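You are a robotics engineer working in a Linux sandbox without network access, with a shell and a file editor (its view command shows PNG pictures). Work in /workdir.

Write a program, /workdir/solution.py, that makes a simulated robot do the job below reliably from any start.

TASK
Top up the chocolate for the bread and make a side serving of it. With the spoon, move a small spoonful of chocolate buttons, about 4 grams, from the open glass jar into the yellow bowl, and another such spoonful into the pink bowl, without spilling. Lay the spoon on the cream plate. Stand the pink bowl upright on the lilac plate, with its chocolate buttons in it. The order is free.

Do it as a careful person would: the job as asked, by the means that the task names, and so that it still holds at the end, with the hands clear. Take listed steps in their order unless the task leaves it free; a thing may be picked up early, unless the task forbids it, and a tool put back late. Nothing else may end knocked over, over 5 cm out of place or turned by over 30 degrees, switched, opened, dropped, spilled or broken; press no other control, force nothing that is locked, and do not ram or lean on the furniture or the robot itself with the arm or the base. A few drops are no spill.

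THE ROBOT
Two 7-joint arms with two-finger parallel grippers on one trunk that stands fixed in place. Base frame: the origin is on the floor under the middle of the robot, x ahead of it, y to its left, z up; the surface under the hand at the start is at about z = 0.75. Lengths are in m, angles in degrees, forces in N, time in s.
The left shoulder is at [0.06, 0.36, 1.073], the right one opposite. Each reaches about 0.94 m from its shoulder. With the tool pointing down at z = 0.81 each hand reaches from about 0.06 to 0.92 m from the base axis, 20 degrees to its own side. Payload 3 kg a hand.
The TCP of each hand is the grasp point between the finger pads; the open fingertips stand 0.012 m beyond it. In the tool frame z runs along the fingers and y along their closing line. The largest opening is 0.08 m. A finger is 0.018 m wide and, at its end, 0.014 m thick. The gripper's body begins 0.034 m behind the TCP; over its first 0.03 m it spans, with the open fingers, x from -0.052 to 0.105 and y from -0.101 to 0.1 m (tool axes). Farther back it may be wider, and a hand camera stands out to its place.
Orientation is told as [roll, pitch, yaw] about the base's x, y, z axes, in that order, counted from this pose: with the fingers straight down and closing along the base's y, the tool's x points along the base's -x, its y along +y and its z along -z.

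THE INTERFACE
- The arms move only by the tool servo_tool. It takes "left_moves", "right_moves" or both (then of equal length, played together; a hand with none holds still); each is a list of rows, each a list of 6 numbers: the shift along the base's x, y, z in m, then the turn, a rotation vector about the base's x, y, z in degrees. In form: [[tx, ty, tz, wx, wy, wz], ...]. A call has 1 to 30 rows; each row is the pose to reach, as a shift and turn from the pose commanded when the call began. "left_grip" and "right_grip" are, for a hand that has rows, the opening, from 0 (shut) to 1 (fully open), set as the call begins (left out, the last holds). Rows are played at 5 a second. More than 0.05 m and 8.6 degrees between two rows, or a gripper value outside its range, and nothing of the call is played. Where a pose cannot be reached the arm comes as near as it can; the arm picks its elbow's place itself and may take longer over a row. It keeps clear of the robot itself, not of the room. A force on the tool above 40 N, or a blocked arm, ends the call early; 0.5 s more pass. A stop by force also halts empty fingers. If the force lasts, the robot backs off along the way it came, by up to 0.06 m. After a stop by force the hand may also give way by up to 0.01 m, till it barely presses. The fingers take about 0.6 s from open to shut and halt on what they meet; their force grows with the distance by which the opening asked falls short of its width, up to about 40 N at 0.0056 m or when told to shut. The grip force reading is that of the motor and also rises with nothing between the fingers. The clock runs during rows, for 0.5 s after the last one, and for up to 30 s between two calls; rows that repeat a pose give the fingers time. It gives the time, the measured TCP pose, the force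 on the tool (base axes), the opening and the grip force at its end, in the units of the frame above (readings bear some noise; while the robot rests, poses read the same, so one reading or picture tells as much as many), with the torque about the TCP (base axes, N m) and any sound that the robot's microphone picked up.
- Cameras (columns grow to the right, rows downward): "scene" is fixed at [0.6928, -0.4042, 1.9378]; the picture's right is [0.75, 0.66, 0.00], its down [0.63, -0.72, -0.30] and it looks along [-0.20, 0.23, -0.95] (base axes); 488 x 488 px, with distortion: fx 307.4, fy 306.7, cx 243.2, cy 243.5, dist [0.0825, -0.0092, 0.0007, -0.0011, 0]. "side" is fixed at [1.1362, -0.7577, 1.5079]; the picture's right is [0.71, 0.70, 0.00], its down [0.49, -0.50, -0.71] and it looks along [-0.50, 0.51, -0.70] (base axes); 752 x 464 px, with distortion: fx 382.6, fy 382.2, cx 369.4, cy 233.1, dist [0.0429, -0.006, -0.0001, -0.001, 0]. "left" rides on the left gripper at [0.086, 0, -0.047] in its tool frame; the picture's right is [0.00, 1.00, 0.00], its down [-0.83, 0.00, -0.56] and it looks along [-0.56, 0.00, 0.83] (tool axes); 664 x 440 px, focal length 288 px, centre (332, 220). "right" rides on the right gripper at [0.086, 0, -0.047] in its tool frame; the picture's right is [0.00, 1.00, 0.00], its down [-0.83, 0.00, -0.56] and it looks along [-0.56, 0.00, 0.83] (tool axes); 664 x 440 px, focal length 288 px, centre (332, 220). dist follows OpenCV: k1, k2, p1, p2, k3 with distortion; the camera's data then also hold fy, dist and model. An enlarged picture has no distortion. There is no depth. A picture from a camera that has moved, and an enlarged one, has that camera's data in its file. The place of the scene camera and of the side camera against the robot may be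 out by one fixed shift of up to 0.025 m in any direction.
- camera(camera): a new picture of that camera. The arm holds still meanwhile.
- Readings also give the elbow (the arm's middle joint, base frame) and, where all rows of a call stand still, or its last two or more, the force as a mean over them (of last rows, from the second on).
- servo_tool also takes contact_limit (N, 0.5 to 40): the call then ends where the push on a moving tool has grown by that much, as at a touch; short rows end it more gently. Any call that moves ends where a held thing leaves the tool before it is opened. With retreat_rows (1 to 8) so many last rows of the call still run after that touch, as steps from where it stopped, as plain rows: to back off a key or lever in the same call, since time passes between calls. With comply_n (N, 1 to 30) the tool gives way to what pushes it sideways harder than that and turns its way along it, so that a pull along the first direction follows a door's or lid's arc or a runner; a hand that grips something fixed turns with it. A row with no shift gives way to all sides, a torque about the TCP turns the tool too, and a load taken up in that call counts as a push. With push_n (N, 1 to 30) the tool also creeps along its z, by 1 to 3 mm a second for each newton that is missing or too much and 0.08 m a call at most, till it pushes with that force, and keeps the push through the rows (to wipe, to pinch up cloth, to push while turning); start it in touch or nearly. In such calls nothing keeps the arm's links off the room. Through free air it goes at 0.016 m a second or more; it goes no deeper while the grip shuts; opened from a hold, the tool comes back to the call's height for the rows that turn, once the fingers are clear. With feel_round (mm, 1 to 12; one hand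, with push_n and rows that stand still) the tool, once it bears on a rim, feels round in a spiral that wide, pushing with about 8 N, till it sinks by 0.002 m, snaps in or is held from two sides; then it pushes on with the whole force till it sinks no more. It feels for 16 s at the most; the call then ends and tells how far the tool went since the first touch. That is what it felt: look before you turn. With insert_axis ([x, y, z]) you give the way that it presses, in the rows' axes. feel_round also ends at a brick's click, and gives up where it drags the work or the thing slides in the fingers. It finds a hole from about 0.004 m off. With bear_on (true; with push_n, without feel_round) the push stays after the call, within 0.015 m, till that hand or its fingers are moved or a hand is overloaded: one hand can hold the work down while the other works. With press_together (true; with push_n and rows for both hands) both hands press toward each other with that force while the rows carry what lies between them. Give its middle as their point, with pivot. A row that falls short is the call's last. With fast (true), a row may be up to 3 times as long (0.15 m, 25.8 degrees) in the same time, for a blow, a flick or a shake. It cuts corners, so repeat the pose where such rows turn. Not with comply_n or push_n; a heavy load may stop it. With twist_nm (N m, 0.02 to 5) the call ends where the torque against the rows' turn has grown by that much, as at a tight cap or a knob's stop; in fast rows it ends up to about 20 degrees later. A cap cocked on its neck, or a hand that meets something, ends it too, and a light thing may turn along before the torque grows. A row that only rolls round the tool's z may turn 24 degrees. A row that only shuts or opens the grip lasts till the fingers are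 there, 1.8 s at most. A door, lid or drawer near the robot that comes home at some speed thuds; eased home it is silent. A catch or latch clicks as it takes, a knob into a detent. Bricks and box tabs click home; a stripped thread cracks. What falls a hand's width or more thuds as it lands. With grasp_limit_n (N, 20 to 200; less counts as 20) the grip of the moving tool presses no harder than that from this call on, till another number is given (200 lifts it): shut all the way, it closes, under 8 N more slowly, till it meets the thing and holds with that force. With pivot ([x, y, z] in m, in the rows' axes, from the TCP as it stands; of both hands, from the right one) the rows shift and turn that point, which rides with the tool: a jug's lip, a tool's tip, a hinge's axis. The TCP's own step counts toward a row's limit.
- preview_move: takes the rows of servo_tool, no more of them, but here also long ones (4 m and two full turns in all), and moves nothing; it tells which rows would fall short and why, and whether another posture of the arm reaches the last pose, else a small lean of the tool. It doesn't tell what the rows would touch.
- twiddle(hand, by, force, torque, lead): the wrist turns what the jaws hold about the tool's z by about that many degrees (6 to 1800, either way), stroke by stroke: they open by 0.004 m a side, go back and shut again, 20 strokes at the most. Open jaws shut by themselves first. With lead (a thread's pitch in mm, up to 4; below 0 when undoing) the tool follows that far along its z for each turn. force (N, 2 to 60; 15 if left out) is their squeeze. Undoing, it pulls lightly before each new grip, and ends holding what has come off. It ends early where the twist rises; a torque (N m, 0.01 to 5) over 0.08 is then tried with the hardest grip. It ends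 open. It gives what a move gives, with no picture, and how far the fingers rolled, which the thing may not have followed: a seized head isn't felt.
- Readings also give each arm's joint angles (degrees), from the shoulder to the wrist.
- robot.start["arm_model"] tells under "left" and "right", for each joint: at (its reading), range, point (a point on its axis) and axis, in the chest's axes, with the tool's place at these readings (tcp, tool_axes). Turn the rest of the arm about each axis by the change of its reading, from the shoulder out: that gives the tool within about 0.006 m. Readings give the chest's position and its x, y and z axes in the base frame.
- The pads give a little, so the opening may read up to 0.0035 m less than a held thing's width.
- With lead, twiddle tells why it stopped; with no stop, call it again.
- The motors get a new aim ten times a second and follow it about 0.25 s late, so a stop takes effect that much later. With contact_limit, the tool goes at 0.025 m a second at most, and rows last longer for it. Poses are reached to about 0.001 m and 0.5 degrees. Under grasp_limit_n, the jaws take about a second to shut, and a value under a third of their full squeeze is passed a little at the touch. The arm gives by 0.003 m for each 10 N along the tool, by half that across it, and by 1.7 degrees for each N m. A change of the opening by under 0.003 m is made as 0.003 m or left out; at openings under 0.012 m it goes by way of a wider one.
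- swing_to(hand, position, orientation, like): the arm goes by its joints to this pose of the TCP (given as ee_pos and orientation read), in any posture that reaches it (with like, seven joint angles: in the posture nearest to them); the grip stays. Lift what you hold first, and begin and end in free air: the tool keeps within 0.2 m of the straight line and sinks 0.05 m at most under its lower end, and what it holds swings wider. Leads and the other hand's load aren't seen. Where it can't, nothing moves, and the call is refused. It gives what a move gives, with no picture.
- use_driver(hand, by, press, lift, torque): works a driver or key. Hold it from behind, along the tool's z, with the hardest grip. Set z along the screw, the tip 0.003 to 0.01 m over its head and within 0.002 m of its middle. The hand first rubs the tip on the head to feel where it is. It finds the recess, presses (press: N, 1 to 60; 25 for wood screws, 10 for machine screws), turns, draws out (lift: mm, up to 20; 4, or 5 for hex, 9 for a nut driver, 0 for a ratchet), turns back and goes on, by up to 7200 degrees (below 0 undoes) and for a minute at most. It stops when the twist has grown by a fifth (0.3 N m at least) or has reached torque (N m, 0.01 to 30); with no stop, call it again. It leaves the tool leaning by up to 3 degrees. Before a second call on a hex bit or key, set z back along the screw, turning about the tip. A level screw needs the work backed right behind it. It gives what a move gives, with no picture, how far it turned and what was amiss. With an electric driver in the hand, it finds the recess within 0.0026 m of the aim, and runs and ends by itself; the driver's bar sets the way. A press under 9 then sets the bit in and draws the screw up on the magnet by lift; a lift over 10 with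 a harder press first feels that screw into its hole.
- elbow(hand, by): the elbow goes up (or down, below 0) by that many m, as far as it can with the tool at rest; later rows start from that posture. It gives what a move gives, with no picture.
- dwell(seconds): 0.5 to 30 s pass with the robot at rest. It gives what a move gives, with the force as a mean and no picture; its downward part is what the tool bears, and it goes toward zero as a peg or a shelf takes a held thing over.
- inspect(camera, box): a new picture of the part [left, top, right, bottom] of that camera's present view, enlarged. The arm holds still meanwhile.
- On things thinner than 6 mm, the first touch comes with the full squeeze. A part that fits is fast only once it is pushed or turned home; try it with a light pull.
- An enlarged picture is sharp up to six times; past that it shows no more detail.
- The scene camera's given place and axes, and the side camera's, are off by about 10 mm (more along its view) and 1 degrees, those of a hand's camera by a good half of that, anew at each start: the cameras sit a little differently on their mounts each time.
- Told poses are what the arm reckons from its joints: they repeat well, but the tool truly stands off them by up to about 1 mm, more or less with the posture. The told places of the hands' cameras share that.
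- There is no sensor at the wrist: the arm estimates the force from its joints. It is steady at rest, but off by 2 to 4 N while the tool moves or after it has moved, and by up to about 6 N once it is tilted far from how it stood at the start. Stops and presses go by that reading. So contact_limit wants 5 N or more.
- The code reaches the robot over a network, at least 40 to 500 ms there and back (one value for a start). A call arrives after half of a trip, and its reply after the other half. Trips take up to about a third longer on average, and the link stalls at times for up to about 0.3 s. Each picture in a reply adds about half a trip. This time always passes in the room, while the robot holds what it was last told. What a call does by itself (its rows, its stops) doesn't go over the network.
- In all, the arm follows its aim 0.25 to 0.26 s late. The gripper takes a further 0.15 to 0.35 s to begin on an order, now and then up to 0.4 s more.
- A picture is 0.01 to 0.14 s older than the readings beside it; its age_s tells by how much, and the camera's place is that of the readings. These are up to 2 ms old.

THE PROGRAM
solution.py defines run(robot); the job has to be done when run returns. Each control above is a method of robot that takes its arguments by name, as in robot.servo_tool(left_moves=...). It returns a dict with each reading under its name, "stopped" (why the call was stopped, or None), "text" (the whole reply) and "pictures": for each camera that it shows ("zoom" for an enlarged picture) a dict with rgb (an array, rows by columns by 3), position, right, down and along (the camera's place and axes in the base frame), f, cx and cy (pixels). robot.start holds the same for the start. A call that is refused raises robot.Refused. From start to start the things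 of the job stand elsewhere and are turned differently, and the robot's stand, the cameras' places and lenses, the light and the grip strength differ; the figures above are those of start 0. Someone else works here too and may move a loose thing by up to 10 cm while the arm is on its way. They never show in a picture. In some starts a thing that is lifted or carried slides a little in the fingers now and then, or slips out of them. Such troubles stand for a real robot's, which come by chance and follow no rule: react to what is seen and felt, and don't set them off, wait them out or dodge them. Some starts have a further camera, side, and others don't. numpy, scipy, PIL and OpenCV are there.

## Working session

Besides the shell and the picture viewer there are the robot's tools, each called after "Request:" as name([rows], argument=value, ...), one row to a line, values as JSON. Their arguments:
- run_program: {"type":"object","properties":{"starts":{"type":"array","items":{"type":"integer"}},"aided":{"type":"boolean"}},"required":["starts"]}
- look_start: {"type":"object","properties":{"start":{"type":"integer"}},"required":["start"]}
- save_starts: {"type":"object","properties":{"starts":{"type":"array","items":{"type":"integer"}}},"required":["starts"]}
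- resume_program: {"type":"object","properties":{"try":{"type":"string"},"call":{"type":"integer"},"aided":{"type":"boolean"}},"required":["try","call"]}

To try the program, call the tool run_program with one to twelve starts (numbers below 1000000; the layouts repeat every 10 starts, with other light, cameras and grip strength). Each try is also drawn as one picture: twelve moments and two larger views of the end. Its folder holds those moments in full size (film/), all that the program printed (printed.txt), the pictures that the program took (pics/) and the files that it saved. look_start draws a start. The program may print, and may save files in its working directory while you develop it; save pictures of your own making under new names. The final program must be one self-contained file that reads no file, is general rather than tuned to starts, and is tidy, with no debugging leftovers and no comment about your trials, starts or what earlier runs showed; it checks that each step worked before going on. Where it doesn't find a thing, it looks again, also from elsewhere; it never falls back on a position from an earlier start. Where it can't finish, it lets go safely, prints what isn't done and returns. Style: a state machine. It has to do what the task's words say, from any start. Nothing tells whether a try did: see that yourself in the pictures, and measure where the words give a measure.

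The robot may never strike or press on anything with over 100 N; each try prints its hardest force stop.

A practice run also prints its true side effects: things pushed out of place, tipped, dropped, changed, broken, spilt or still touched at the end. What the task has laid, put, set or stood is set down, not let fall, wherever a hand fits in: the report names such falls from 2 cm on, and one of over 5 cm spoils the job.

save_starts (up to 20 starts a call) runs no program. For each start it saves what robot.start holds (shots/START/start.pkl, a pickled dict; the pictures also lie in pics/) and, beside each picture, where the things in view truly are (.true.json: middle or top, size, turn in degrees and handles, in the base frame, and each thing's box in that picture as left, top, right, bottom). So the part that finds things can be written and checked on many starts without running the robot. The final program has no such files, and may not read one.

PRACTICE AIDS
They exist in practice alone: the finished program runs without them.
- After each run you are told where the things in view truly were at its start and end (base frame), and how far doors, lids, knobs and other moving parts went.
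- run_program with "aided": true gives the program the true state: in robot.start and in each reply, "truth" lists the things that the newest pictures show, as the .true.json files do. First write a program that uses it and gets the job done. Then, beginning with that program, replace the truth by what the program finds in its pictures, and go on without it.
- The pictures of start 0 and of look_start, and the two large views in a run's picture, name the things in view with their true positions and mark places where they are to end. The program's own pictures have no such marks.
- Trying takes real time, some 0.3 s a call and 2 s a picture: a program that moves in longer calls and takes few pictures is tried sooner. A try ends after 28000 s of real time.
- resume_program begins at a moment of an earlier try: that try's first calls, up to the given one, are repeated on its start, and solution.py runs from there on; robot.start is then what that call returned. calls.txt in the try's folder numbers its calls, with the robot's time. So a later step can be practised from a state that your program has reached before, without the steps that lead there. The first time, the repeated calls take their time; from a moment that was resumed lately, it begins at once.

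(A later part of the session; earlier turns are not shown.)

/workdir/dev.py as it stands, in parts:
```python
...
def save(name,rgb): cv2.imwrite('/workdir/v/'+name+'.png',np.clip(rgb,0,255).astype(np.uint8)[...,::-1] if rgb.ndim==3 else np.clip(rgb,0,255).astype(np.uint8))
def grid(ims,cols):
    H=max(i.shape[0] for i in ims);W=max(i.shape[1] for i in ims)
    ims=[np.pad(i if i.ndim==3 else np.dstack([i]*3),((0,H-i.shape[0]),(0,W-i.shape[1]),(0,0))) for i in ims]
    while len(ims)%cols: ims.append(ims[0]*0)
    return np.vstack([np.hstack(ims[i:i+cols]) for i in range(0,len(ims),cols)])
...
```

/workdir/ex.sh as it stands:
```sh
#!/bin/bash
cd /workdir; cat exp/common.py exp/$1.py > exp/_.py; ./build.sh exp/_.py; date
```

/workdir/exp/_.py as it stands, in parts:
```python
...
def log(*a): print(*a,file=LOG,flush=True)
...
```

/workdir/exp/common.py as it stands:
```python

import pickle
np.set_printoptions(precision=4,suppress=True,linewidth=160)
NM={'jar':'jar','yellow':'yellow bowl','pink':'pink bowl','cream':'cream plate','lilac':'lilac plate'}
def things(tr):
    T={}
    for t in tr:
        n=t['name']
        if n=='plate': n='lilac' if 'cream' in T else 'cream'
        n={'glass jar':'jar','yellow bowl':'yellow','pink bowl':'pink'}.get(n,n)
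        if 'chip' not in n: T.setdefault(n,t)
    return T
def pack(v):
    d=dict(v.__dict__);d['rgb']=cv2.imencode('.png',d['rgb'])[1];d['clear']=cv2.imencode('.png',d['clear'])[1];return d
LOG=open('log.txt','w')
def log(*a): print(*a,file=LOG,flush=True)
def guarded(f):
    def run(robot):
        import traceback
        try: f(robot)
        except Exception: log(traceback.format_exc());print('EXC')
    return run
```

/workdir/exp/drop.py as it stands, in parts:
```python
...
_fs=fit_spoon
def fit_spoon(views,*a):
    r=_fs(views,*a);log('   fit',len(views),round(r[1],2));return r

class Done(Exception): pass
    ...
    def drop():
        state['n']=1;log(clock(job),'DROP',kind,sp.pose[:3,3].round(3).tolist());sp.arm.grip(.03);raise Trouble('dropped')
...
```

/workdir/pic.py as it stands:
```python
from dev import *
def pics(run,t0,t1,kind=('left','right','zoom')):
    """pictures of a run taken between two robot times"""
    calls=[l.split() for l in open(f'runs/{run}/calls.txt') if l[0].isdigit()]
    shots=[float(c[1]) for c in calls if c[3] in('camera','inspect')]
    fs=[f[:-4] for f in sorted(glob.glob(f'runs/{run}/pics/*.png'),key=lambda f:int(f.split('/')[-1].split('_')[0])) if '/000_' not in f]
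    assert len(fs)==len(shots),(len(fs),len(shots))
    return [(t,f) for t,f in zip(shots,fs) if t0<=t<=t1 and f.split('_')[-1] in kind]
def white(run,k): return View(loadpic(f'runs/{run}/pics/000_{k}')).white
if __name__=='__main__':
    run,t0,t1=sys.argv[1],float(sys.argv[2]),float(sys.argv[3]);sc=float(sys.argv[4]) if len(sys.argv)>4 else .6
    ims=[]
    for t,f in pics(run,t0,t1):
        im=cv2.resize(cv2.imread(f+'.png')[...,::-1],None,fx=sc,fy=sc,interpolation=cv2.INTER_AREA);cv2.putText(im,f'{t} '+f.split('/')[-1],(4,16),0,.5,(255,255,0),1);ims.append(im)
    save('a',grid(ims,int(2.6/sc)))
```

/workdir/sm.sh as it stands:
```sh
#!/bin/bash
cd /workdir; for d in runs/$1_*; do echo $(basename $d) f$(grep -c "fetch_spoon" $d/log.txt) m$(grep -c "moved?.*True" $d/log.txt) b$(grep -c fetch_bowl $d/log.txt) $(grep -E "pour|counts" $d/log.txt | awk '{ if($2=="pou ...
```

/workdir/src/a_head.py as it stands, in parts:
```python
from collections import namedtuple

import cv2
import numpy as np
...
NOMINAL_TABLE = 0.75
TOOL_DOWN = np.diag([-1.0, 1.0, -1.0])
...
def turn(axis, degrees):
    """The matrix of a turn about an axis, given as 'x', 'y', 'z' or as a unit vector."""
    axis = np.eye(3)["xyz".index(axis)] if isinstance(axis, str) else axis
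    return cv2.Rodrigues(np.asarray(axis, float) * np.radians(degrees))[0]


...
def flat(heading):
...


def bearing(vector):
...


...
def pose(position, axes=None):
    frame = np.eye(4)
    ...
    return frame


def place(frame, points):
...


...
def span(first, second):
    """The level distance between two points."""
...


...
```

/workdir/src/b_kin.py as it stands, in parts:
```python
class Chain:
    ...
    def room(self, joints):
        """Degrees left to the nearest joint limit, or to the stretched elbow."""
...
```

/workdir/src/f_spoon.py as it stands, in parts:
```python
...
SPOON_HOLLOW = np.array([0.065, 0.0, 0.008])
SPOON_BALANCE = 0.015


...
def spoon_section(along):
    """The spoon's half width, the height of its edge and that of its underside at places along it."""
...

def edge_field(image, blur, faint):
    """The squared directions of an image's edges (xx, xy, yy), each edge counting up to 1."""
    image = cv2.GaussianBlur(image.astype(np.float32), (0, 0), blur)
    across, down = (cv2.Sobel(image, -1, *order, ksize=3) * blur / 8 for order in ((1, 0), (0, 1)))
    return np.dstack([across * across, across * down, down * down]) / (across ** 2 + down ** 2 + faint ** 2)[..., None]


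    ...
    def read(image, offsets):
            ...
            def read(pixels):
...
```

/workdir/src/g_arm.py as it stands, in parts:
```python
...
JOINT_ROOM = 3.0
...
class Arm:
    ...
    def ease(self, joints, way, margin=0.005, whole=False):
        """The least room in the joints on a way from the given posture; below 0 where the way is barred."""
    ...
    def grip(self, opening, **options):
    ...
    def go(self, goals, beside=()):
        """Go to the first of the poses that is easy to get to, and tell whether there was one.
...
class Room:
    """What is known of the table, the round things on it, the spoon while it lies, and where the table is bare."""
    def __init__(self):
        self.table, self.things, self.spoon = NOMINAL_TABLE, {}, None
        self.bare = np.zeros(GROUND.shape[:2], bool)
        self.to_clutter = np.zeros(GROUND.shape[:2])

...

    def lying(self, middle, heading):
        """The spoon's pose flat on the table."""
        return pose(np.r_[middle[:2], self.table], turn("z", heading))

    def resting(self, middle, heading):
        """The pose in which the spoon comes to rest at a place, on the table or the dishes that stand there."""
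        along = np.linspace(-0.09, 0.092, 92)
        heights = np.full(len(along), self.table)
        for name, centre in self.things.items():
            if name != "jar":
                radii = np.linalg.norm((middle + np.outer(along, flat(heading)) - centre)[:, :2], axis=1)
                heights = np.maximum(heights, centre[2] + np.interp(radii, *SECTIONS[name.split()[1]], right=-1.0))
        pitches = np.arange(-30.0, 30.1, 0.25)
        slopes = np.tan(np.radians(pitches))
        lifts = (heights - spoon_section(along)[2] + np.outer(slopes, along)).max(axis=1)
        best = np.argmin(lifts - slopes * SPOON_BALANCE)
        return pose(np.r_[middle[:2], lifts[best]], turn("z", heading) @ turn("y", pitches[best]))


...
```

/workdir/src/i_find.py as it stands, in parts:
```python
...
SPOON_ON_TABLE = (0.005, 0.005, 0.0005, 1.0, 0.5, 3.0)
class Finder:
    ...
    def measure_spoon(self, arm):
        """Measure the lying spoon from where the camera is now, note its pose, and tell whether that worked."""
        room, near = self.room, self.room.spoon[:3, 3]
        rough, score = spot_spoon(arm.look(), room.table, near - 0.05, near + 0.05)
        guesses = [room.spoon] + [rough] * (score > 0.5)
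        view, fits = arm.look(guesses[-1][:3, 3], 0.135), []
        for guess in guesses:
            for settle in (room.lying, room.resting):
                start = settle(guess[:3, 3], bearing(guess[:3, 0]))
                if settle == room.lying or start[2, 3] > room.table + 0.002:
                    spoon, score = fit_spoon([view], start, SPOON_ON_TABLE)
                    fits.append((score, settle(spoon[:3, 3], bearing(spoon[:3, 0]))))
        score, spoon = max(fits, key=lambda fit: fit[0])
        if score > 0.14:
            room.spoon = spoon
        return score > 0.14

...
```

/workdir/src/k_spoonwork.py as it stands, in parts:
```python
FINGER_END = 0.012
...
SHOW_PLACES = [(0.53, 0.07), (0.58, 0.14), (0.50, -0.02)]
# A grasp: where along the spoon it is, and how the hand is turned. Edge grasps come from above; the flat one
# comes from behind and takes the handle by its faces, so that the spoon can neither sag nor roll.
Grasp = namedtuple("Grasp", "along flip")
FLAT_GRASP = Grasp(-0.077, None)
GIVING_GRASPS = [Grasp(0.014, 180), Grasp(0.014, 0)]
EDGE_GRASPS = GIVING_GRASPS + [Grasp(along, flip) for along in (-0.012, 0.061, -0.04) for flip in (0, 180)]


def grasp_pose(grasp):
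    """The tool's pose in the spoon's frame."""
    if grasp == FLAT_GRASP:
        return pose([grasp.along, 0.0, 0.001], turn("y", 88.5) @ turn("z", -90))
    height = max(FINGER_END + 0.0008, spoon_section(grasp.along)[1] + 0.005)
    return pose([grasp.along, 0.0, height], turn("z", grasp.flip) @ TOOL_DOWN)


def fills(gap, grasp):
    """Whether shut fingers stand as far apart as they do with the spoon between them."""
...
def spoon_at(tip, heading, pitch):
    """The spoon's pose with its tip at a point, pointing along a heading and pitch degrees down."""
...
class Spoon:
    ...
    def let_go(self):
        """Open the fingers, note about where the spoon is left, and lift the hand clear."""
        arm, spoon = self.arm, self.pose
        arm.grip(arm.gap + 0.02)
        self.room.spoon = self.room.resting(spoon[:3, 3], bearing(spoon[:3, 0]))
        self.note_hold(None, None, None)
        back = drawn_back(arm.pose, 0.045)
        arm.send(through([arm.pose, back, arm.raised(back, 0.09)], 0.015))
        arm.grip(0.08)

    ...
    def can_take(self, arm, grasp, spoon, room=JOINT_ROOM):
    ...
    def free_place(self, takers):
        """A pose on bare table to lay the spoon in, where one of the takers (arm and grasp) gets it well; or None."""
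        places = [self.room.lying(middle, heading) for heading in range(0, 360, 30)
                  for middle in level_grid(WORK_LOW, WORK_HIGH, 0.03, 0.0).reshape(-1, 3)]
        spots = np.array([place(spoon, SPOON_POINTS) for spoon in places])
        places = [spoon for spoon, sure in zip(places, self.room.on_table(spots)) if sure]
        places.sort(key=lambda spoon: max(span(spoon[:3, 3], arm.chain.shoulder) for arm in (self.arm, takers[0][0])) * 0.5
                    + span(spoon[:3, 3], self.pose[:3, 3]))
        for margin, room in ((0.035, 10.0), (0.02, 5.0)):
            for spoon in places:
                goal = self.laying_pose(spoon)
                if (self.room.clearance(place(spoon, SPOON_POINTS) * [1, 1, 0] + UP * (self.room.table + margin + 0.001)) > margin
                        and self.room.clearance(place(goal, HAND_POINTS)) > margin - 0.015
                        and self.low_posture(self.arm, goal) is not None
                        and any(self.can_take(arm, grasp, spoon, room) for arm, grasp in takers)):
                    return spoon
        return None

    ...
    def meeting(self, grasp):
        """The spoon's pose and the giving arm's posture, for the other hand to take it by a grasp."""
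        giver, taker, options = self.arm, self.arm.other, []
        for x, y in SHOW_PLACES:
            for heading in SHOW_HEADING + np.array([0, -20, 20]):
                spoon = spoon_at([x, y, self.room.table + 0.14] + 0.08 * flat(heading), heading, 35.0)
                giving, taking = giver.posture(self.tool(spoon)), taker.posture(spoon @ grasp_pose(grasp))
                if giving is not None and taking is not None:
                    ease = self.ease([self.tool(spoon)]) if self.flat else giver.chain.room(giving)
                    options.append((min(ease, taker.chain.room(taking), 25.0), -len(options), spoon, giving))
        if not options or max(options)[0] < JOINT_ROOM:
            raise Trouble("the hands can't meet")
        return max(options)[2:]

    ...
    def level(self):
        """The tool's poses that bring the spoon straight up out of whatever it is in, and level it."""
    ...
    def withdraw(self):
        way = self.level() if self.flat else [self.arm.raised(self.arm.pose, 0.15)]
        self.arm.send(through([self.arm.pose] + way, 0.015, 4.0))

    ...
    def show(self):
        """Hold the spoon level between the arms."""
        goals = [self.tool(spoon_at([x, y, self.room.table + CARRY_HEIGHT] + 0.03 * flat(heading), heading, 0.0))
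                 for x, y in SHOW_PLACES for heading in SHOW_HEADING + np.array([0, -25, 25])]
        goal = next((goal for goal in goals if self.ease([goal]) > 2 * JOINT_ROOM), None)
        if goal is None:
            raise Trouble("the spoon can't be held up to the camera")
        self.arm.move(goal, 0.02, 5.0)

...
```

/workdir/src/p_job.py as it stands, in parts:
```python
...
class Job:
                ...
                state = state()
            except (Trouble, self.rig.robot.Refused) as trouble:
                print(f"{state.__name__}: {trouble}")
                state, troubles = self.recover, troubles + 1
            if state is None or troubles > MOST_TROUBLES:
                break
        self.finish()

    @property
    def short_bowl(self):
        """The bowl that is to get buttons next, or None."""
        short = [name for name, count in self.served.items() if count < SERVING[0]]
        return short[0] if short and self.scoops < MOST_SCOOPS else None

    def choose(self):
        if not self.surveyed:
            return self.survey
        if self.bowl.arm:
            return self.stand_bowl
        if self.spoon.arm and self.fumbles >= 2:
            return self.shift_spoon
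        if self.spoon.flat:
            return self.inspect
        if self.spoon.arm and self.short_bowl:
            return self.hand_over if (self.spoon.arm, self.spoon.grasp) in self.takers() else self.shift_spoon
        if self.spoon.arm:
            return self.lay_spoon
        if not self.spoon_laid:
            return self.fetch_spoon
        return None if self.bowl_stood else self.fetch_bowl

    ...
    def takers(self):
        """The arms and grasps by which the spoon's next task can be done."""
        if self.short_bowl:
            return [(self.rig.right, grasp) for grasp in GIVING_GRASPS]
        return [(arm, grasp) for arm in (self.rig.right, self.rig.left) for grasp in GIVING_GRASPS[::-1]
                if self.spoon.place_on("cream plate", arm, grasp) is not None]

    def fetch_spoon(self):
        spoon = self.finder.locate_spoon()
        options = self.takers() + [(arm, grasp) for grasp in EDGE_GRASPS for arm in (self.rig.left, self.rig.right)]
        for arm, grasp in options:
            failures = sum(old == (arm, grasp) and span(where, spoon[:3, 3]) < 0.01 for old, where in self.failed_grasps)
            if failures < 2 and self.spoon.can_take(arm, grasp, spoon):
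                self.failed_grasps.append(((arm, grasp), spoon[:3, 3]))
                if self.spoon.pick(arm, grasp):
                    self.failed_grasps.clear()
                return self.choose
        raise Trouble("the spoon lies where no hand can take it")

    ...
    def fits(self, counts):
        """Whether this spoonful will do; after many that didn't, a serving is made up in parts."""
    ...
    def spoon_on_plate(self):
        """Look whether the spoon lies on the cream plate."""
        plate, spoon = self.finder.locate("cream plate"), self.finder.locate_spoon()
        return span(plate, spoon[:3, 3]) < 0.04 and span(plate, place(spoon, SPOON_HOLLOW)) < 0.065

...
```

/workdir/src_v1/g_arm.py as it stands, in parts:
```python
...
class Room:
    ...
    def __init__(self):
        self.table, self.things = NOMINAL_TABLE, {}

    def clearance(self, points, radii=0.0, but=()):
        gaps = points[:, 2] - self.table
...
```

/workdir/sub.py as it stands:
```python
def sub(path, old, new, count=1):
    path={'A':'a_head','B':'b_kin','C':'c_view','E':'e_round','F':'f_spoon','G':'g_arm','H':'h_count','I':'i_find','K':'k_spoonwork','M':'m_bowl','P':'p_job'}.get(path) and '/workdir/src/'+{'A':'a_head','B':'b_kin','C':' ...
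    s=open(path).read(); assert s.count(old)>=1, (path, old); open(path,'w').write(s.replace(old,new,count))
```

Request:
run_program(starts=[110,111,112,113,114,116,117], aided=true)

```text
start 110: the program ran to its end; ended at 173 s after 103 calls; force stops 0; side effects: spoon is still touched; spoon was dropped, not set down; spoon was let fall 16 cm into its place; picture: runs/027_start110/film.png
truly, at the start (base frame, m): spoon middle [0.529, 0.21, 0.759], turned 92.0 degrees; glass jar middle [0.648, 0.356, 0.804], turned 43.0 degrees; yellow bowl middle [0.664, -0.089, 0.775], turned 168.0 degrees; pink bowl middle [0.392, -0.055, 0.775], turned 50.0 degrees; plate middle [0.453, -0.373, 0.759], turned 118.0 degrees; plate middle [0.891, -0.424, 0.759], turned -126.0 degrees; chocolate chip middle [0.661, -0.107, 0.759], turned 109.0 degrees; chocolate chip middle [0.643, -0.085, 0.759], turned 130.0 degrees; chocolate chip middle [0.657, -0.094, 0.759], turned 165.0 degrees; chocolate chip middle [0.644, -0.075, 0.762], turned 54.0 degrees; chocolate chip middle [0.649, -0.058, 0.773], turned -127.0 degrees; chocolate chip middle [0.656, -0.077, 0.759], turned -134.0 degrees; chocolate chip middle [0.643, -0.064, 0.759], turned 89.0 degrees; chocolate chip middle [0.656, -0.065, 0.769], turned -35.0 degrees; chocolate chip middle [0.678, -0.102, 0.759], turned 168.0 degrees; chocolate chip middle [0.666, -0.085, 0.759], turned 80.0 degrees
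truly, at the end (base frame, m): spoon middle [0.524, 0.135, 0.982], turned -85.0 degrees; glass jar middle [0.648, 0.356, 0.804], turned 43.0 degrees; yellow bowl middle [0.664, -0.089, 0.775], turned 168.0 degrees; pink bowl middle [0.392, -0.055, 0.775], turned 50.0 degrees; plate middle [0.453, -0.373, 0.759], turned 118.0 degrees; plate middle [0.891, -0.424, 0.759], turned -126.0 degrees; chocolate chip middle [0.649, -0.058, 0.773], turned -127.0 degrees; chocolate chip middle [0.661, -0.05, 0.767], turned 132.0 degrees; chocolate chip middle [0.647, -0.057, 0.763], turned -11.0 degrees; chocolate chip middle [0.656, -0.065, 0.769], turned -35.0 degrees; chocolate chip middle [0.662, -0.059, 0.764], turned -120.0 degrees; chocolate chip middle [0.643, -0.064, 0.759], turned 89.0 degrees; chocolate chip middle [0.635, -0.075, 0.76], turned -123.0 degrees; chocolate chip middle [0.654, -0.069, 0.759], turned 128.0 degrees; chocolate chip middle [0.644, -0.075, 0.762], turned 54.0 degrees; chocolate chip middle [0.669, -0.061, 0.76], turned 73.0 degrees
hand_over: dropped

start 111: the program ran to its end; ended at 230 s after 132 calls; force stops 0; side effects: spoon is still touched; spoon was dropped, not set down; spoon was let fall 16 cm into its place; picture: runs/027_start111/film.png
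truly, at the start (base frame, m): spoon middle [0.406, 0.185, 0.759], turned -21.0 degrees; glass jar middle [0.64, 0.45, 0.804], turned 99.0 degrees; yellow bowl middle [0.606, 0.036, 0.775], turned -90.0 degrees; pink bowl middle [0.353, 0.005, 0.775], turned 24.0 degrees; plate middle [0.435, -0.343, 0.759], turned -14.0 degrees; plate middle [0.851, -0.228, 0.759], turned 88.0 degrees; chocolate chip middle [0.74, 0.123, 0.777], turned -166.0 degrees; chocolate chip middle [0.756, 0.128, 0.777], turned 117.0 degrees; chocolate chip middle [0.751, 0.121, 0.779], turned -147.0 degrees; chocolate chip middle [0.773, 0.161, 0.765], turned 127.0 degrees; chocolate chip middle [0.772, 0.136, 0.777], turned 97.0 degrees; chocolate chip middle [0.725, 0.108, 0.766], turned 155.0 degrees; chocolate chip middle [0.763, 0.118, 0.777], turned 141.0 degrees; chocolate chip middle [0.753, 0.106, 0.777], turned 18.0 degrees; chocolate chip middle [0.602, 0.067, 0.76], turned -33.0 degrees; chocolate chip middle [0.742, 0.097, 0.777], turned 84.0 degrees
truly, at the end (base frame, m): spoon middle [0.524, 0.134, 0.982], turned -85.0 degrees; glass jar middle [0.64, 0.45, 0.804], turned 99.0 degrees; yellow bowl middle [0.61, 0.036, 0.775], turned -90.0 degrees; pink bowl middle [0.353, 0.005, 0.775], turned 24.0 degrees; plate middle [0.435, -0.343, 0.759], turned -14.0 degrees; plate middle [0.851, -0.228, 0.759], turned 88.0 degrees; chocolate chip middle [0.606, 0.067, 0.76], turned -34.0 degrees; chocolate chip middle [0.583, 0.047, 0.76], turned -50.0 degrees; chocolate chip middle [0.593, 0.051, 0.76], turned -25.0 degrees; chocolate chip middle [0.573, 0.028, 0.766], turned -128.0 degrees; chocolate chip middle [0.582, 0.036, 0.76], turned 176.0 degrees; chocolate chip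 middle [0.581, 0.028, 0.764], turned -18.0 degrees; chocolate chip middle [0.588, 0.024, 0.769], turned 63.0 degrees; chocolate chip middle [0.619, 0.052, 0.759], turned -90.0 degrees; chocolate chip middle [0.573, 0.017, 0.766], turned -162.0 degrees; chocolate chip middle [0.606, 0.037, 0.759], turned -179.0 degrees
hand_over: dropped

start 112: the program ran to its end; ended at 211 s after 126 calls; force stops 0; side effects: spoon is still touched; spoon was dropped, not set down; spoon was let fall 17 cm into its place; picture: runs/027_start112/film.png
truly, at the start (base frame, m): spoon middle [0.381, 0.19, 0.759], turned -61.0 degrees; glass jar middle [0.535, 0.208, 0.804], turned 140.0 degrees; yellow bowl middle [0.556, -0.063, 0.775], turned -90.0 degrees; pink bowl middle [0.395, -0.054, 0.775], turned -11.0 degrees; plate middle [0.453, -0.443, 0.759], turned -93.0 degrees; plate middle [0.752, -0.362, 0.759], turned -119.0 degrees; chocolate chip middle [0.676, -0.152, 0.765], turned -29.0 degrees; chocolate chip middle [0.705, -0.154, 0.777], turned 10.0 degrees; chocolate chip middle [0.528, -0.084, 0.773], turned -26.0 degrees; chocolate chip middle [0.548, -0.095, 0.76], turned -21.0 degrees; chocolate chip middle [0.724, -0.161, 0.779], turned -80.0 degrees; chocolate chip middle [0.716, -0.154, 0.777], turned 96.0 degrees; chocolate chip middle [0.535, -0.089, 0.759], turned -169.0 degrees; chocolate chip middle [0.546, -0.086, 0.762], turned 156.0 degrees; chocolate chip middle [0.735, -0.172, 0.777], turned -63.0 degrees; chocolate chip middle [0.534, -0.077, 0.769], turned 67.0 degrees
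truly, at the end (base frame, m): spoon middle [0.524, 0.133, 0.982], turned -85.0 degrees; glass jar middle [0.535, 0.208, 0.804], turned 140.0 degrees; yellow bowl middle [0.556, -0.066, 0.775], turned -89.0 degrees; pink bowl middle [0.395, -0.054, 0.775], turned -11.0 degrees; plate middle [0.453, -0.443, 0.759], turned -93.0 degrees; plate middle [0.752, -0.362, 0.759], turned -119.0 degrees; chocolate chip middle [0.69, 0.023, 0.777], turned -166.0 degrees; chocolate chip middle [0.706, 0.028, 0.777], turned 117.0 degrees; chocolate chip middle [0.552, -0.035, 0.76], turned -33.0 degrees; chocolate chip middle [0.701, 0.021, 0.779], turned -147.0 degrees; chocolate chip middle [0.723, 0.061, 0.765], turned 127.0 degrees; chocolate chip middle [0.675, 0.008, 0.766], turned 155.0 degrees; chocolate chip middle [0.722, 0.036, 0.777], turned 97.0 degrees; chocolate chip middle [0.539, -0.05, 0.76], turned -24.0 degrees; chocolate chip middle [0.675, -0.003, 0.766], turned -94.0 degrees; chocolate chip middle [0.713, 0.018, 0.777], turned 141.0 degrees
hand_over: dropped

start 113: the program ran to its end; ended at 403 s after 231 calls; force stops 0; side effects: spoon was dropped, not set down; spoon was let fall 16 cm into its place; picture: runs/027_start113/film.png
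truly, at the start (base frame, m): spoon middle [0.465, 0.255, 0.759], turned -113.0 degrees; glass jar middle [0.59, 0.331, 0.804], turned 104.0 degrees; yellow bowl middle [0.467, 0.053, 0.775], turned -36.0 degrees; pink bowl middle [0.345, -0.225, 0.775], turned 123.0 degrees; plate middle [0.555, -0.167, 0.759], turned 16.0 degrees; plate middle [0.739, -0.453, 0.759], turned -98.0 degrees; chocolate chip middle [0.477, 0.068, 0.759], turned -95.0 degrees; chocolate chip middle [0.726, -0.153, 0.765], turned -29.0 degrees; chocolate chip middle [0.459, 0.07, 0.759], turned -36.0 degrees; chocolate chip middle [0.475, 0.054, 0.759], turned -39.0 degrees; chocolate chip middle [0.755, -0.155, 0.777], turned 10.0 degrees; chocolate chip middle [0.484, 0.04, 0.759], turned -74.0 degrees; chocolate chip middle [0.74, 0.023, 0.777], turned -166.0 degrees; chocolate chip middle [0.463, 0.05, 0.759], turned -124.0 degrees; chocolate chip middle [0.44, 0.068, 0.76], turned 21.0 degrees; chocolate chip middle [0.48, 0.031, 0.762], turned -150.0 degrees
truly, at the end (base frame, m): spoon middle [0.524, 0.034, 0.76], turned 90.0 degrees; glass jar middle [0.59, 0.331, 0.804], turned 104.0 degrees; yellow bowl middle [0.466, 0.053, 0.775], turned -36.0 degrees; pink bowl middle [0.345, -0.225, 0.775], turned 123.0 degrees; plate middle [0.555, -0.167, 0.759], turned 16.0 degrees; plate middle [0.739, -0.453, 0.759], turned -98.0 degrees
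inspect: dropped
fetch_spoon: the spoon can't be measured
fetch_spoon: the spoon can't be measured
fetch_spoon: the spoon can't be measured
Not done: the yellow bowl got about 0.0 g
Not done: the pink bowl got about 0.0 g
Not done: laying the spoon on the cream plate
Not done: standing the pink bowl on the lilac plate

start 114: the program ran to its end; ended at 178 s after 109 calls; force stops 0; side effects: spoon is still touched; spoon was dropped, not set down; spoon was let fall 14 cm into its place; picture: runs/027_start114/film.png
truly, at the start (base frame, m): spoon middle [0.422, 0.238, 0.759], turned 89.0 degrees; glass jar middle [0.667, 0.27, 0.804], turned 103.0 degrees; yellow bowl middle [0.636, -0.08, 0.775], turned -84.0 degrees; pink bowl middle [0.38, -0.028, 0.775], turned 36.0 degrees; plate middle [0.504, -0.297, 0.759], turned -120.0 degrees; plate middle [0.783, -0.358, 0.759], turned 128.0 degrees; chocolate chip middle [0.79, 0.073, 0.777], turned -166.0 degrees; chocolate chip middle [0.806, 0.078, 0.777], turned 117.0 degrees; chocolate chip middle [0.801, 0.071, 0.779], turned -147.0 degrees; chocolate chip middle [0.775, 0.058, 0.766], turned 155.0 degrees; chocolate chip middle [0.823, 0.111, 0.765], turned 127.0 degrees; chocolate chip middle [0.822, 0.086, 0.777], turned 97.0 degrees; chocolate chip middle [0.813, 0.068, 0.777], turned 141.0 degrees; chocolate chip middle [0.792, 0.047, 0.777], turned 85.0 degrees; chocolate chip middle [0.775, 0.047, 0.766], turned -94.0 degrees; chocolate chip middle [0.803, 0.057, 0.777], turned 18.0 degrees
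truly, at the end (base frame, m): spoon middle [0.525, 0.134, 0.981], turned -85.0 degrees; glass jar middle [0.667, 0.27, 0.804], turned 103.0 degrees; yellow bowl middle [0.636, -0.08, 0.775], turned -84.0 degrees; pink bowl middle [0.38, -0.028, 0.775], turned 36.0 degrees; plate middle [0.504, -0.297, 0.759], turned -120.0 degrees; plate middle [0.783, -0.358, 0.759], turned 128.0 degrees; chocolate chip middle [0.629, -0.05, 0.76], turned -27.0 degrees; chocolate chip middle [0.618, -0.067, 0.76], turned -19.0 degrees; chocolate chip middle [0.608, -0.072, 0.76], turned -44.0 degrees; chocolate chip middle [0.643, -0.063, 0.759], turned -84.0 degrees; chocolate chip middle [0.608, -0.083, 0.76], turned -179.0 degrees; chocolate chip middle [0.6, -0.094, 0.767], turned -121.0 degrees; chocolate chip middle [0.608, -0.091, 0.764], turned -12.0 degrees; chocolate chip middle [0.632, -0.079, 0.759], turned -172.0 degrees; chocolate chip middle [0.616, -0.095, 0.769], turned 72.0 degrees; chocolate chip middle [0.611, -0.104, 0.773], turned -19.0 degrees
inspect: dropped

start 116: the program ran to its end; ended at 196 s after 109 calls; force stops 0; side effects: spoon is still touched; spoon was dropped, not set down; spoon was let fall 13 cm into its place; picture: runs/027_start116/film.png
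truly, at the start (base frame, m): spoon middle [0.433, 0.225, 0.759], turned -28.0 degrees; glass jar middle [0.557, 0.454, 0.804], turned 107.0 degrees; yellow bowl middle [0.617, 0.018, 0.775], turned 88.0 degrees; pink bowl middle [0.442, 0.033, 0.775], turned 55.0 degrees; plate middle [0.471, -0.264, 0.759], turned 39.0 degrees; plate middle [0.75, -0.299, 0.759], turned 18.0 degrees; chocolate chip middle [0.62, -0.013, 0.76], turned 145.0 degrees; chocolate chip middle [0.726, -0.053, 0.765], turned -29.0 degrees; chocolate chip middle [0.755, -0.055, 0.777], turned 10.0 degrees; chocolate chip middle [0.607, 0.002, 0.759], turned 88.0 degrees; chocolate chip middle [0.633, 0.002, 0.76], turned 154.0 degrees; chocolate chip middle [0.774, -0.061, 0.779], turned -80.0 degrees; chocolate chip middle [0.766, -0.054, 0.777], turned 96.0 degrees; chocolate chip middle [0.644, 0.006, 0.76], turned 128.0 degrees; chocolate chip middle [0.599, 0.018, 0.759], turned 29.0 degrees; chocolate chip middle [0.621, 0.016, 0.759], turned 0.0 degrees
truly, at the end (base frame, m): spoon middle [0.526, 0.132, 0.985], turned -84.0 degrees; glass jar middle [0.557, 0.454, 0.804], turned 107.0 degrees; yellow bowl middle [0.617, 0.018, 0.775], turned 88.0 degrees; pink bowl middle [0.442, 0.033, 0.775], turned 55.0 degrees; plate middle [0.471, -0.264, 0.759], turned 39.0 degrees; plate middle [0.75, -0.299, 0.759], turned 18.0 degrees; chocolate chip middle [0.626, 0.049, 0.76], turned 157.0 degrees; chocolate chip middle [0.618, 0.039, 0.759], turned 50.0 degrees; chocolate chip middle [0.628, 0.04, 0.762], turned -26.0 degrees; chocolate chip middle [0.645, 0.038, 0.773], turned 153.0 degrees; chocolate chip middle [0.638, 0.043, 0.759], turned 9.0 degrees; chocolate chip middle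 [0.639, 0.03, 0.769], turned -115.0 degrees; chocolate chip middle [0.646, 0.04, 0.763], turned -91.0 degrees; chocolate chip middle [0.599, 0.018, 0.759], turned 29.0 degrees; chocolate chip middle [0.611, 0.024, 0.759], turned 85.0 degrees; chocolate chip middle [0.627, 0.028, 0.759], turned 147.0 degrees
inspect: dropped

start 117: the program ran to its end; ended at 302 s after 176 calls; force stops 0; side effects: spoon was dropped, not set down; spoon was let fall 19 cm into its place; picture: runs/027_start117/film.png
truly, at the start (base frame, m): spoon middle [0.416, 0.23, 0.759], turned 18.0 degrees; glass jar middle [0.678, 0.238, 0.804], turned 34.0 degrees; yellow bowl middle [0.632, -0.018, 0.775], turned -44.0 degrees; pink bowl middle [0.388, -0.086, 0.775], turned 39.0 degrees; plate middle [0.452, -0.317, 0.759], turned 123.0 degrees; plate middle [0.935, -0.288, 0.759], turned -3.0 degrees; chocolate chip middle [0.607, 0.001, 0.76], turned 13.0 degrees; chocolate chip middle [0.627, 0.0, 0.759], turned -44.0 degrees; chocolate chip middle [0.644, -0.005, 0.759], turned -103.0 degrees; chocolate chip middle [0.628, -0.053, 0.773], turned 21.0 degrees; chocolate chip middle [0.61, -0.019, 0.76], turned 21.0 degrees; chocolate chip middle [0.614, -0.052, 0.767], turned -81.0 degrees; chocolate chip middle [0.628, -0.02, 0.759], turned -132.0 degrees; chocolate chip middle [0.641, -0.018, 0.759], turned -47.0 degrees; chocolate chip middle [0.605, -0.03, 0.76], turned -4.0 degrees; chocolate chip middle [0.79, 0.073, 0.777], turned -166.0 degrees
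truly, at the end (base frame, m): spoon middle [0.534, 0.017, 0.76], turned 88.0 degrees; glass jar middle [0.678, 0.238, 0.804], turned 34.0 degrees; yellow bowl middle [0.632, -0.018, 0.775], turned -44.0 degrees; pink bowl middle [0.388, -0.086, 0.775], turned 39.0 degrees; plate middle [0.452, -0.317, 0.759], turned 123.0 degrees; plate middle [0.935, -0.288, 0.759], turned -3.0 degrees
inspect: dropped
fetch_spoon: the spoon is not in the fingers
fetch_spoon: the spoon is not in the fingers
fetch_spoon: the spoon is not in the fingers
finish: the spoon is not in the fingers
Not done: the yellow bowl got about 0.0 g
Not done: the pink bowl got about 0.0 g
Not done: laying the spoon on the cream plate
Not done: standing the pink bowl on the lilac plate
```

```bash
cd /workdir && for d in runs/027_*; do echo $d; grep -A40 DROP $d/log.txt | grep -v "^  " | cut -c1-130; done; cat > drops.py <<'E'
from pic import *
ims=[]
for d in sorted(glob.glob(f'runs/{sys.argv[1]}_*')):
    t=[float(l.split()[0]) for l in open(d+'/log.txt') if 'DROP' in l]
    if not t: continue
    for tt,f in pics(d[5:],t[0],1e9,('zoom',))[:1]:
        im=cv2.resize(cv2.imread(f+'.png')[...,::-1],None,fx=.62,fy=.62,interpolation=cv2.INTER_AREA);cv2.putText(im,f'{d[5:]} {tt}',(4,16),0,.5,(255,255,0),1);ims.append(im)
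save('a',grid(ims,4))
E
python drops.py 027
```

```text
runs/027_start110
96 DROP meet [0.53, 0.074, 0.934]
98 hand_over !! Trouble('dropped') 0.08 0.0295
112 recover -> choose cpu 0.0
140 fetch_spoon -> choose cpu 1.4 right (0.014, 180) 0.0053
162 hand_over -> choose cpu 0.2 left (-0.077, None) 0.0028
172 inspect -> scoop cpu 0.7 0 {'yellow bowl': 0, 'pink bowl': 0} slip [0.5, -1.2, -1.8, -0.9, -1.5, 0.1] d 0.0175 0.0028
RECOVERED
runs/027_start111
107 DROP meet [0.529, 0.075, 0.934]
110 hand_over !! Trouble('dropped') 0.0801 0.0306
123 recover -> choose cpu 0.0
195 fetch_spoon -> choose cpu 8.0 right (0.014, 180) 0.0054
218 hand_over -> choose cpu 0.2 left (-0.077, None) 0.0027
230 inspect -> scoop cpu 0.7 0 {'yellow bowl': 0, 'pink bowl': 0} slip [1.4, -0.3, -1.8, -0.9, -1.3, -0.2] d 0.0175 0.0027
RECOVERED
runs/027_start112
136 DROP meet [0.531, 0.074, 0.934]
138 hand_over !! Trouble('dropped') 0.08 0.0297
151 recover -> choose cpu 0.0
178 fetch_spoon -> choose cpu 1.8 right (0.014, 180) 0.0055
200 hand_over -> choose cpu 0.2 left (-0.077, None) 0.0027
210 inspect -> scoop cpu 0.7 0 {'yellow bowl': 0, 'pink bowl': 0} slip [1.2, -1.2, -2.2, -0.3, -1.2, -0.0] d 0.0175 0.0027
RECOVERED
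runs/027_start113
122 DROP show [0.524, 0.134, 0.973]
124 inspect !! Trouble('dropped') 0.0299 0.0801
138 recover -> choose cpu 0.0
233 fetch_spoon !! Trouble("the spoon can't be measured") 0.0798 0.0801
239 recover -> choose cpu 0.0
316 fetch_spoon !! Trouble("the spoon can't be measured") 0.0798 0.0801
322 recover -> choose cpu 0.0
400 fetch_spoon !! Trouble("the spoon can't be measured") 0.0798 0.0801
runs/027_start114
106 DROP show [0.525, 0.135, 0.973]
108 inspect !! Trouble('dropped') 0.0298 0.08
121 recover -> choose cpu 0.0
146 fetch_spoon -> choose cpu 1.5 right (0.014, 180) 0.0056
167 hand_over -> choose cpu 0.2 left (-0.077, None) 0.0029
177 inspect -> scoop cpu 0.7 0 {'yellow bowl': 0, 'pink bowl': 0} slip [0.1, -0.4, -1.5, -0.5, -1.1, 0.0] d 0.0175 0.0029
RECOVERED
runs/027_start116
116 DROP show [0.525, 0.135, 0.974]
118 inspect !! Trouble('dropped') 0.0298 0.08
132 recover -> choose cpu 0.0
161 fetch_spoon -> choose cpu 1.4 right (0.014, 180) 0.0054
184 hand_over -> choose cpu 0.2 left (-0.077, None) 0.0026
195 inspect -> scoop cpu 0.7 0 {'yellow bowl': 0, 'pink bowl': 0} slip [3.5, 0.3, -1.6, -0.9, -2.4, 0.7] d 0.0175 0.0026
RECOVERED
runs/027_start117
122 DROP show [0.525, 0.135, 0.973]
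124 inspect !! Trouble('dropped') 0.0297 0.0798
137 recover -> choose cpu 0.0
182 fetch_spoon !! Trouble('the spoon is not in the fingers') 0.0798 0.0
196 recover -> choose cpu 0.0
222 fetch_spoon !! Trouble('the spoon is not in the fingers') 0.0798 0.0
236 recover -> choose cpu 0.0
252 fetch_spoon -> choose cpu 1.3
270 fetch_spoon -> choose cpu 1.1
290 fetch_spoon !! Trouble('the spoon is not in the fingers') 0.0 0.0799
```

View /workdir/v/a.png

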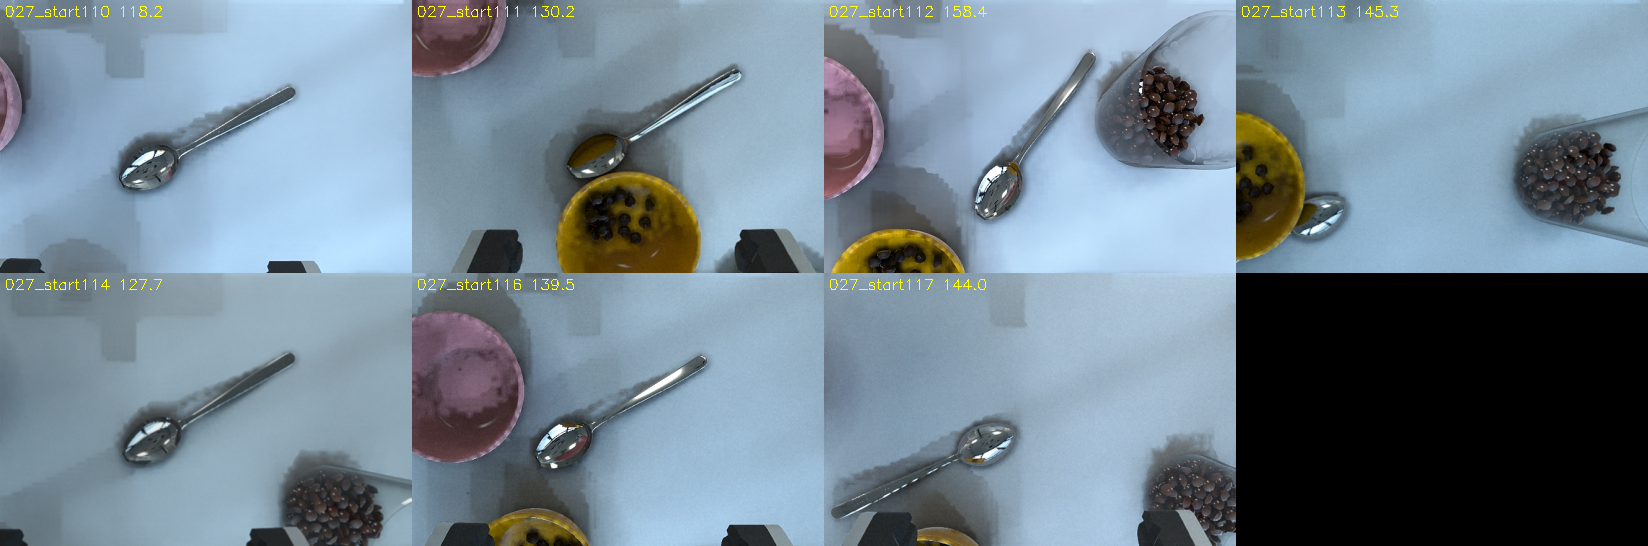

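```bash
cd /workdir && rm -rf src_v4 && cp -r src src_v4 && python - <<'E'
from sub import sub
sub('F','''SPOON_BALANCE = 0.015
''','''SPOON_BALANCE = 0.03
# The spoon's pose when it lies face down instead, on its tip and its neck.
FACE_DOWN = pose([0.0, 0.0, 0.0188], turn("y", 4.1) @ turn("x", 180))
''')
sub('F','''def edge_field(''','''def lie(face_down):
    return FACE_DOWN if face_down else np.eye(4)


def is_face_down(spoon):
    return bool(spoon[2, 2] < 0)


def lowest_line(along, face_down):
    """The height over the table of the lying spoon's lowest line, at places along it."""
    _, edge, under = spoon_section(along)
    return place(lie(face_down), np.stack([along, 0 * along, edge if face_down else under], -1))[..., 2]


def edge_field(''')
sub('G','''    def lying(self, middle, heading):
        """The spoon's pose flat on the table."""
        return pose(np.r_[middle[:2], self.table], turn("z", heading))

    def resting(self, middle, heading):''','''    def lying(self, middle, heading, face_down=False):
        """The spoon's pose flat on the table."""
        return pose(np.r_[middle[:2], self.table], turn("z", heading)) @ lie(face_down)

    def resting(self, middle, heading, face_down=False):''')
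sub('G','(heights - spoon_section(along)[2] + np.outer','(heights - lowest_line(along, face_down) + np.outer')
sub('G','''turn("z", heading) @ turn("y", pitches[best]))''','''turn("z", heading) @ turn("y", pitches[best])) @ lie(face_down)''')
sub('G','''        self.table, self.things, self.spoon = NOMINAL_TABLE, {}, None
''','''        self.table, self.things = NOMINAL_TABLE, {}
        self.spoon, self.spoon_fell = None, False
''')
sub('I','''        for guess in guesses:
            for settle in (room.lying, room.resting):
                start = settle(guess[:3, 3], bearing(guess[:3, 0]))
                if settle == room.lying or start[2, 3] > room.table + 0.002:
                    spoon, score = fit_spoon([view], start, SPOON_ON_TABLE)
                    fits.append((score, settle(spoon[:3, 3], bearing(spoon[:3, 0]))))
''','''        for guess, face_down in product(guesses, (False, True) if room.spoon_fell else (False,)):
            for settle in (room.lying, room.resting):
                start = settle(guess[:3, 3], bearing(guess[:3, 0]), face_down)
                if settle == room.lying or start[2, 3] > room.table + lie(face_down)[2, 3] + 0.002:
                    spoon, score = fit_spoon([view], start, SPOON_ON_TABLE)
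                    fits.append((score, settle(spoon[:3, 3], bearing(spoon[:3, 0]), face_down)))
''')
sub('A','from collections import namedtuple\n','from collections import namedtuple\nfrom itertools import product\n')
sub('K','''# A grasp: where along the spoon it is, and how the hand is turned. Edge grasps come from above; the flat one
# comes from behind and takes the handle by its faces, so that the spoon can neither sag nor roll.
Grasp = namedtuple("Grasp", "along flip")
FLAT_GRASP = Grasp(-0.077, None)
GIVING_GRASPS = [Grasp(0.014, 180), Grasp(0.014, 0)]
EDGE_GRASPS = GIVING_GRASPS + [Grasp(along, flip) for along in (-0.012, 0.061, -0.04) for flip in (0, 180)]
''','''# A grasp: where along the spoon it is, how the hand is turned, and how the spoon lies. Edge grasps come from above;
# the flat one comes from behind and takes the handle by its faces, so that the spoon can neither sag nor roll.
Grasp = namedtuple("Grasp", "along flip face_down", defaults=[False])
FLAT_GRASP = Grasp(-0.077, None)
GIVING_GRASPS = [Grasp(0.014, 180), Grasp(0.014, 0)]
TURNING_GRASP = Grasp(-0.008, 180, True)
EDGE_GRASPS = (GIVING_GRASPS + [Grasp(*where) for where in product((-0.012, 0.061, -0.04), (0, 180))]
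               + [Grasp(*where, True) for where in product((-0.008, 0.061, -0.04, -0.07), (0, 180))])
''')
sub('K','''    height = max(FINGER_END + 0.0008, spoon_section(grasp.along)[1] + 0.005)
    return pose([grasp.along, 0.0, height], turn("z", grasp.flip) @ TOOL_DOWN)''','''    edge = place(lie(grasp.face_down), [grasp.along, 0.0, spoon_section(grasp.along)[1]])
    tool = pose([edge[0], 0.0, max(FINGER_END + 0.0008, edge[2] + 0.005)], turn("z", grasp.flip) @ TOOL_DOWN)
    return np.linalg.inv(lie(grasp.face_down)) @ tool''')
sub('K','''    @property
    def gripped(self):
        return fills(self.arm.gap, self.grasp)
''','''    @property
    def face_down(self):
        if self.arm and not self.flat:
            return self.grasp.face_down
        return is_face_down(self.pose if self.arm else self.room.spoon)

    @property
    def gripped(self):
        return fills(self.arm.gap, self.grasp)
''')
sub('K','''        arm, spoon = self.arm, self.pose
        arm.grip(arm.gap + 0.02)
        self.room.spoon = self.room.resting(spoon[:3, 3], bearing(spoon[:3, 0]))''','''        arm, spoon, face_down = self.arm, self.pose, self.face_down
        self.room.spoon_fell = face_down or self.flat or not self.gripped
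        arm.grip(arm.gap + 0.02)
        self.room.spoon = self.room.resting(spoon[:3, 3], bearing(spoon[:3, 0]), face_down)''')
sub('K','''        places = [self.room.lying(middle, heading) for heading in range(0, 360, 30)''','''        places = [self.room.lying(middle, heading, self.grasp.face_down) for heading in range(0, 360, 30)''')
sub('K','''                spoon = spoon_at([x, y, self.room.table + 0.14] + 0.08 * flat(heading), heading, 35.0)
''','''                tip = [x, y, self.room.table + 0.14] + 0.08 * flat(heading)
                spoon = spoon_at(tip, heading, 35.0) @ lie(self.grasp.face_down)
''')
sub('K','''        way = self.level() if self.flat else''','''        way = self.level() if self.flat and not self.face_down else''')
sub('K','''        """Hold the spoon level between the arms."""
''','''        """Hold the spoon level and face up between the arms."""
''')
sub('K','''        goal = next((goal for goal in goals if self.ease([goal]) > 2 * JOINT_ROOM), None)
''','''        if self.face_down:
            self.arm.go(goals)
        goal = next((goal for goal in goals if self.ease([goal]) > 2 * JOINT_ROOM), None)
''')
sub('P','''        if self.spoon.arm and self.short_bowl:
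''','''        if self.spoon.arm and (self.short_bowl or self.spoon.face_down):
''')
sub('P','''        if self.short_bowl:
            return [(self.rig.right, grasp) for grasp in GIVING_GRASPS]
''','''        if self.spoon.face_down and not self.spoon.flat:
            return [(self.rig.right, TURNING_GRASP)]
        if self.short_bowl:
            return [(self.rig.right, grasp) for grasp in GIVING_GRASPS]
''')
sub('P','''            if failures < 2 and self.spoon.can_take(arm, grasp, spoon):''','''            if grasp.face_down == is_face_down(spoon) and failures < 2 and self.spoon.can_take(arm, grasp, spoon):''')
sub('P','''        return span(plate, spoon[:3, 3]) < 0.04 and span(plate, place(spoon, SPOON_HOLLOW)) < 0.065''','''        return span(plate, spoon[:3, 3]) < 0.04 and span(plate, place(spoon, SPOON_HOLLOW)) < 0.065''')
s=open('exp/drop.py').read()
s=s.replace("r=_fs(views,*a);log('   fit',len(views),round(r[1],2));return r","r=_fs(views,*a);log('   fit',len(views),'DOWN' if a[0][2,2]<0 else 'up',round(r[1],2));return r")
open('exp/drop.py','w').write(s)
E
python - <<'E'
from dev import *
m=start(0)['arm_model'];print(m['left']['range'])
for g in EDGE_GRASPS[8:]+[TURNING_GRASP]: print(g,(FACE_DOWN@grasp_pose(g))[:3,3].round(4))
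r=Room();print(r.resting(np.array([.5,0,0]),0,True).round(4),r.resting(np.array([.5,0,0]),0).round(4))
E
./ex.sh drop
```

```text
[[-164.0, 164.0], [-99.0, 99.0], [-164.0, 164.0], [6.0, 174.0], [-164.0, 164.0], [-33.0, 179.0], [-209.0, 119.0]]
Grasp(along=-0.008, flip=0, face_down=True) [-0.0088  0.      0.0128]
Grasp(along=-0.008, flip=180, face_down=True) [-0.0088  0.      0.0128]
Grasp(along=0.061, flip=0, face_down=True) [ 0.06   -0.      0.0128]
Grasp(along=0.061, flip=180, face_down=True) [ 0.06   -0.      0.0128]
Grasp(along=-0.04, flip=0, face_down=True) [-0.0403  0.      0.0208]
Grasp(along=-0.04, flip=180, face_down=True) [-0.0403  0.      0.0208]
Grasp(along=-0.07, flip=0, face_down=True) [-0.07    0.      0.0269]
Grasp(along=-0.07, flip=180, face_down=True) [-0.07    0.      0.0269]
Grasp(along=-0.008, flip=180, face_down=True) [-0.0088  0.      0.0128]
[[ 0.9974  0.     -0.0715  0.5   ]
 [ 0.     -1.     -0.      0.    ]
 [-0.0715  0.     -0.9974  0.7687]
 [ 0.      0.      0.      1.    ]] [[1.     0.     0.     0.5   ]
 [0.     1.     0.     0.    ]
 [0.     0.     1.     0.7499]
 [0.     0.     0.     1.    ]]
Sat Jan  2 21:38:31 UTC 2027
```

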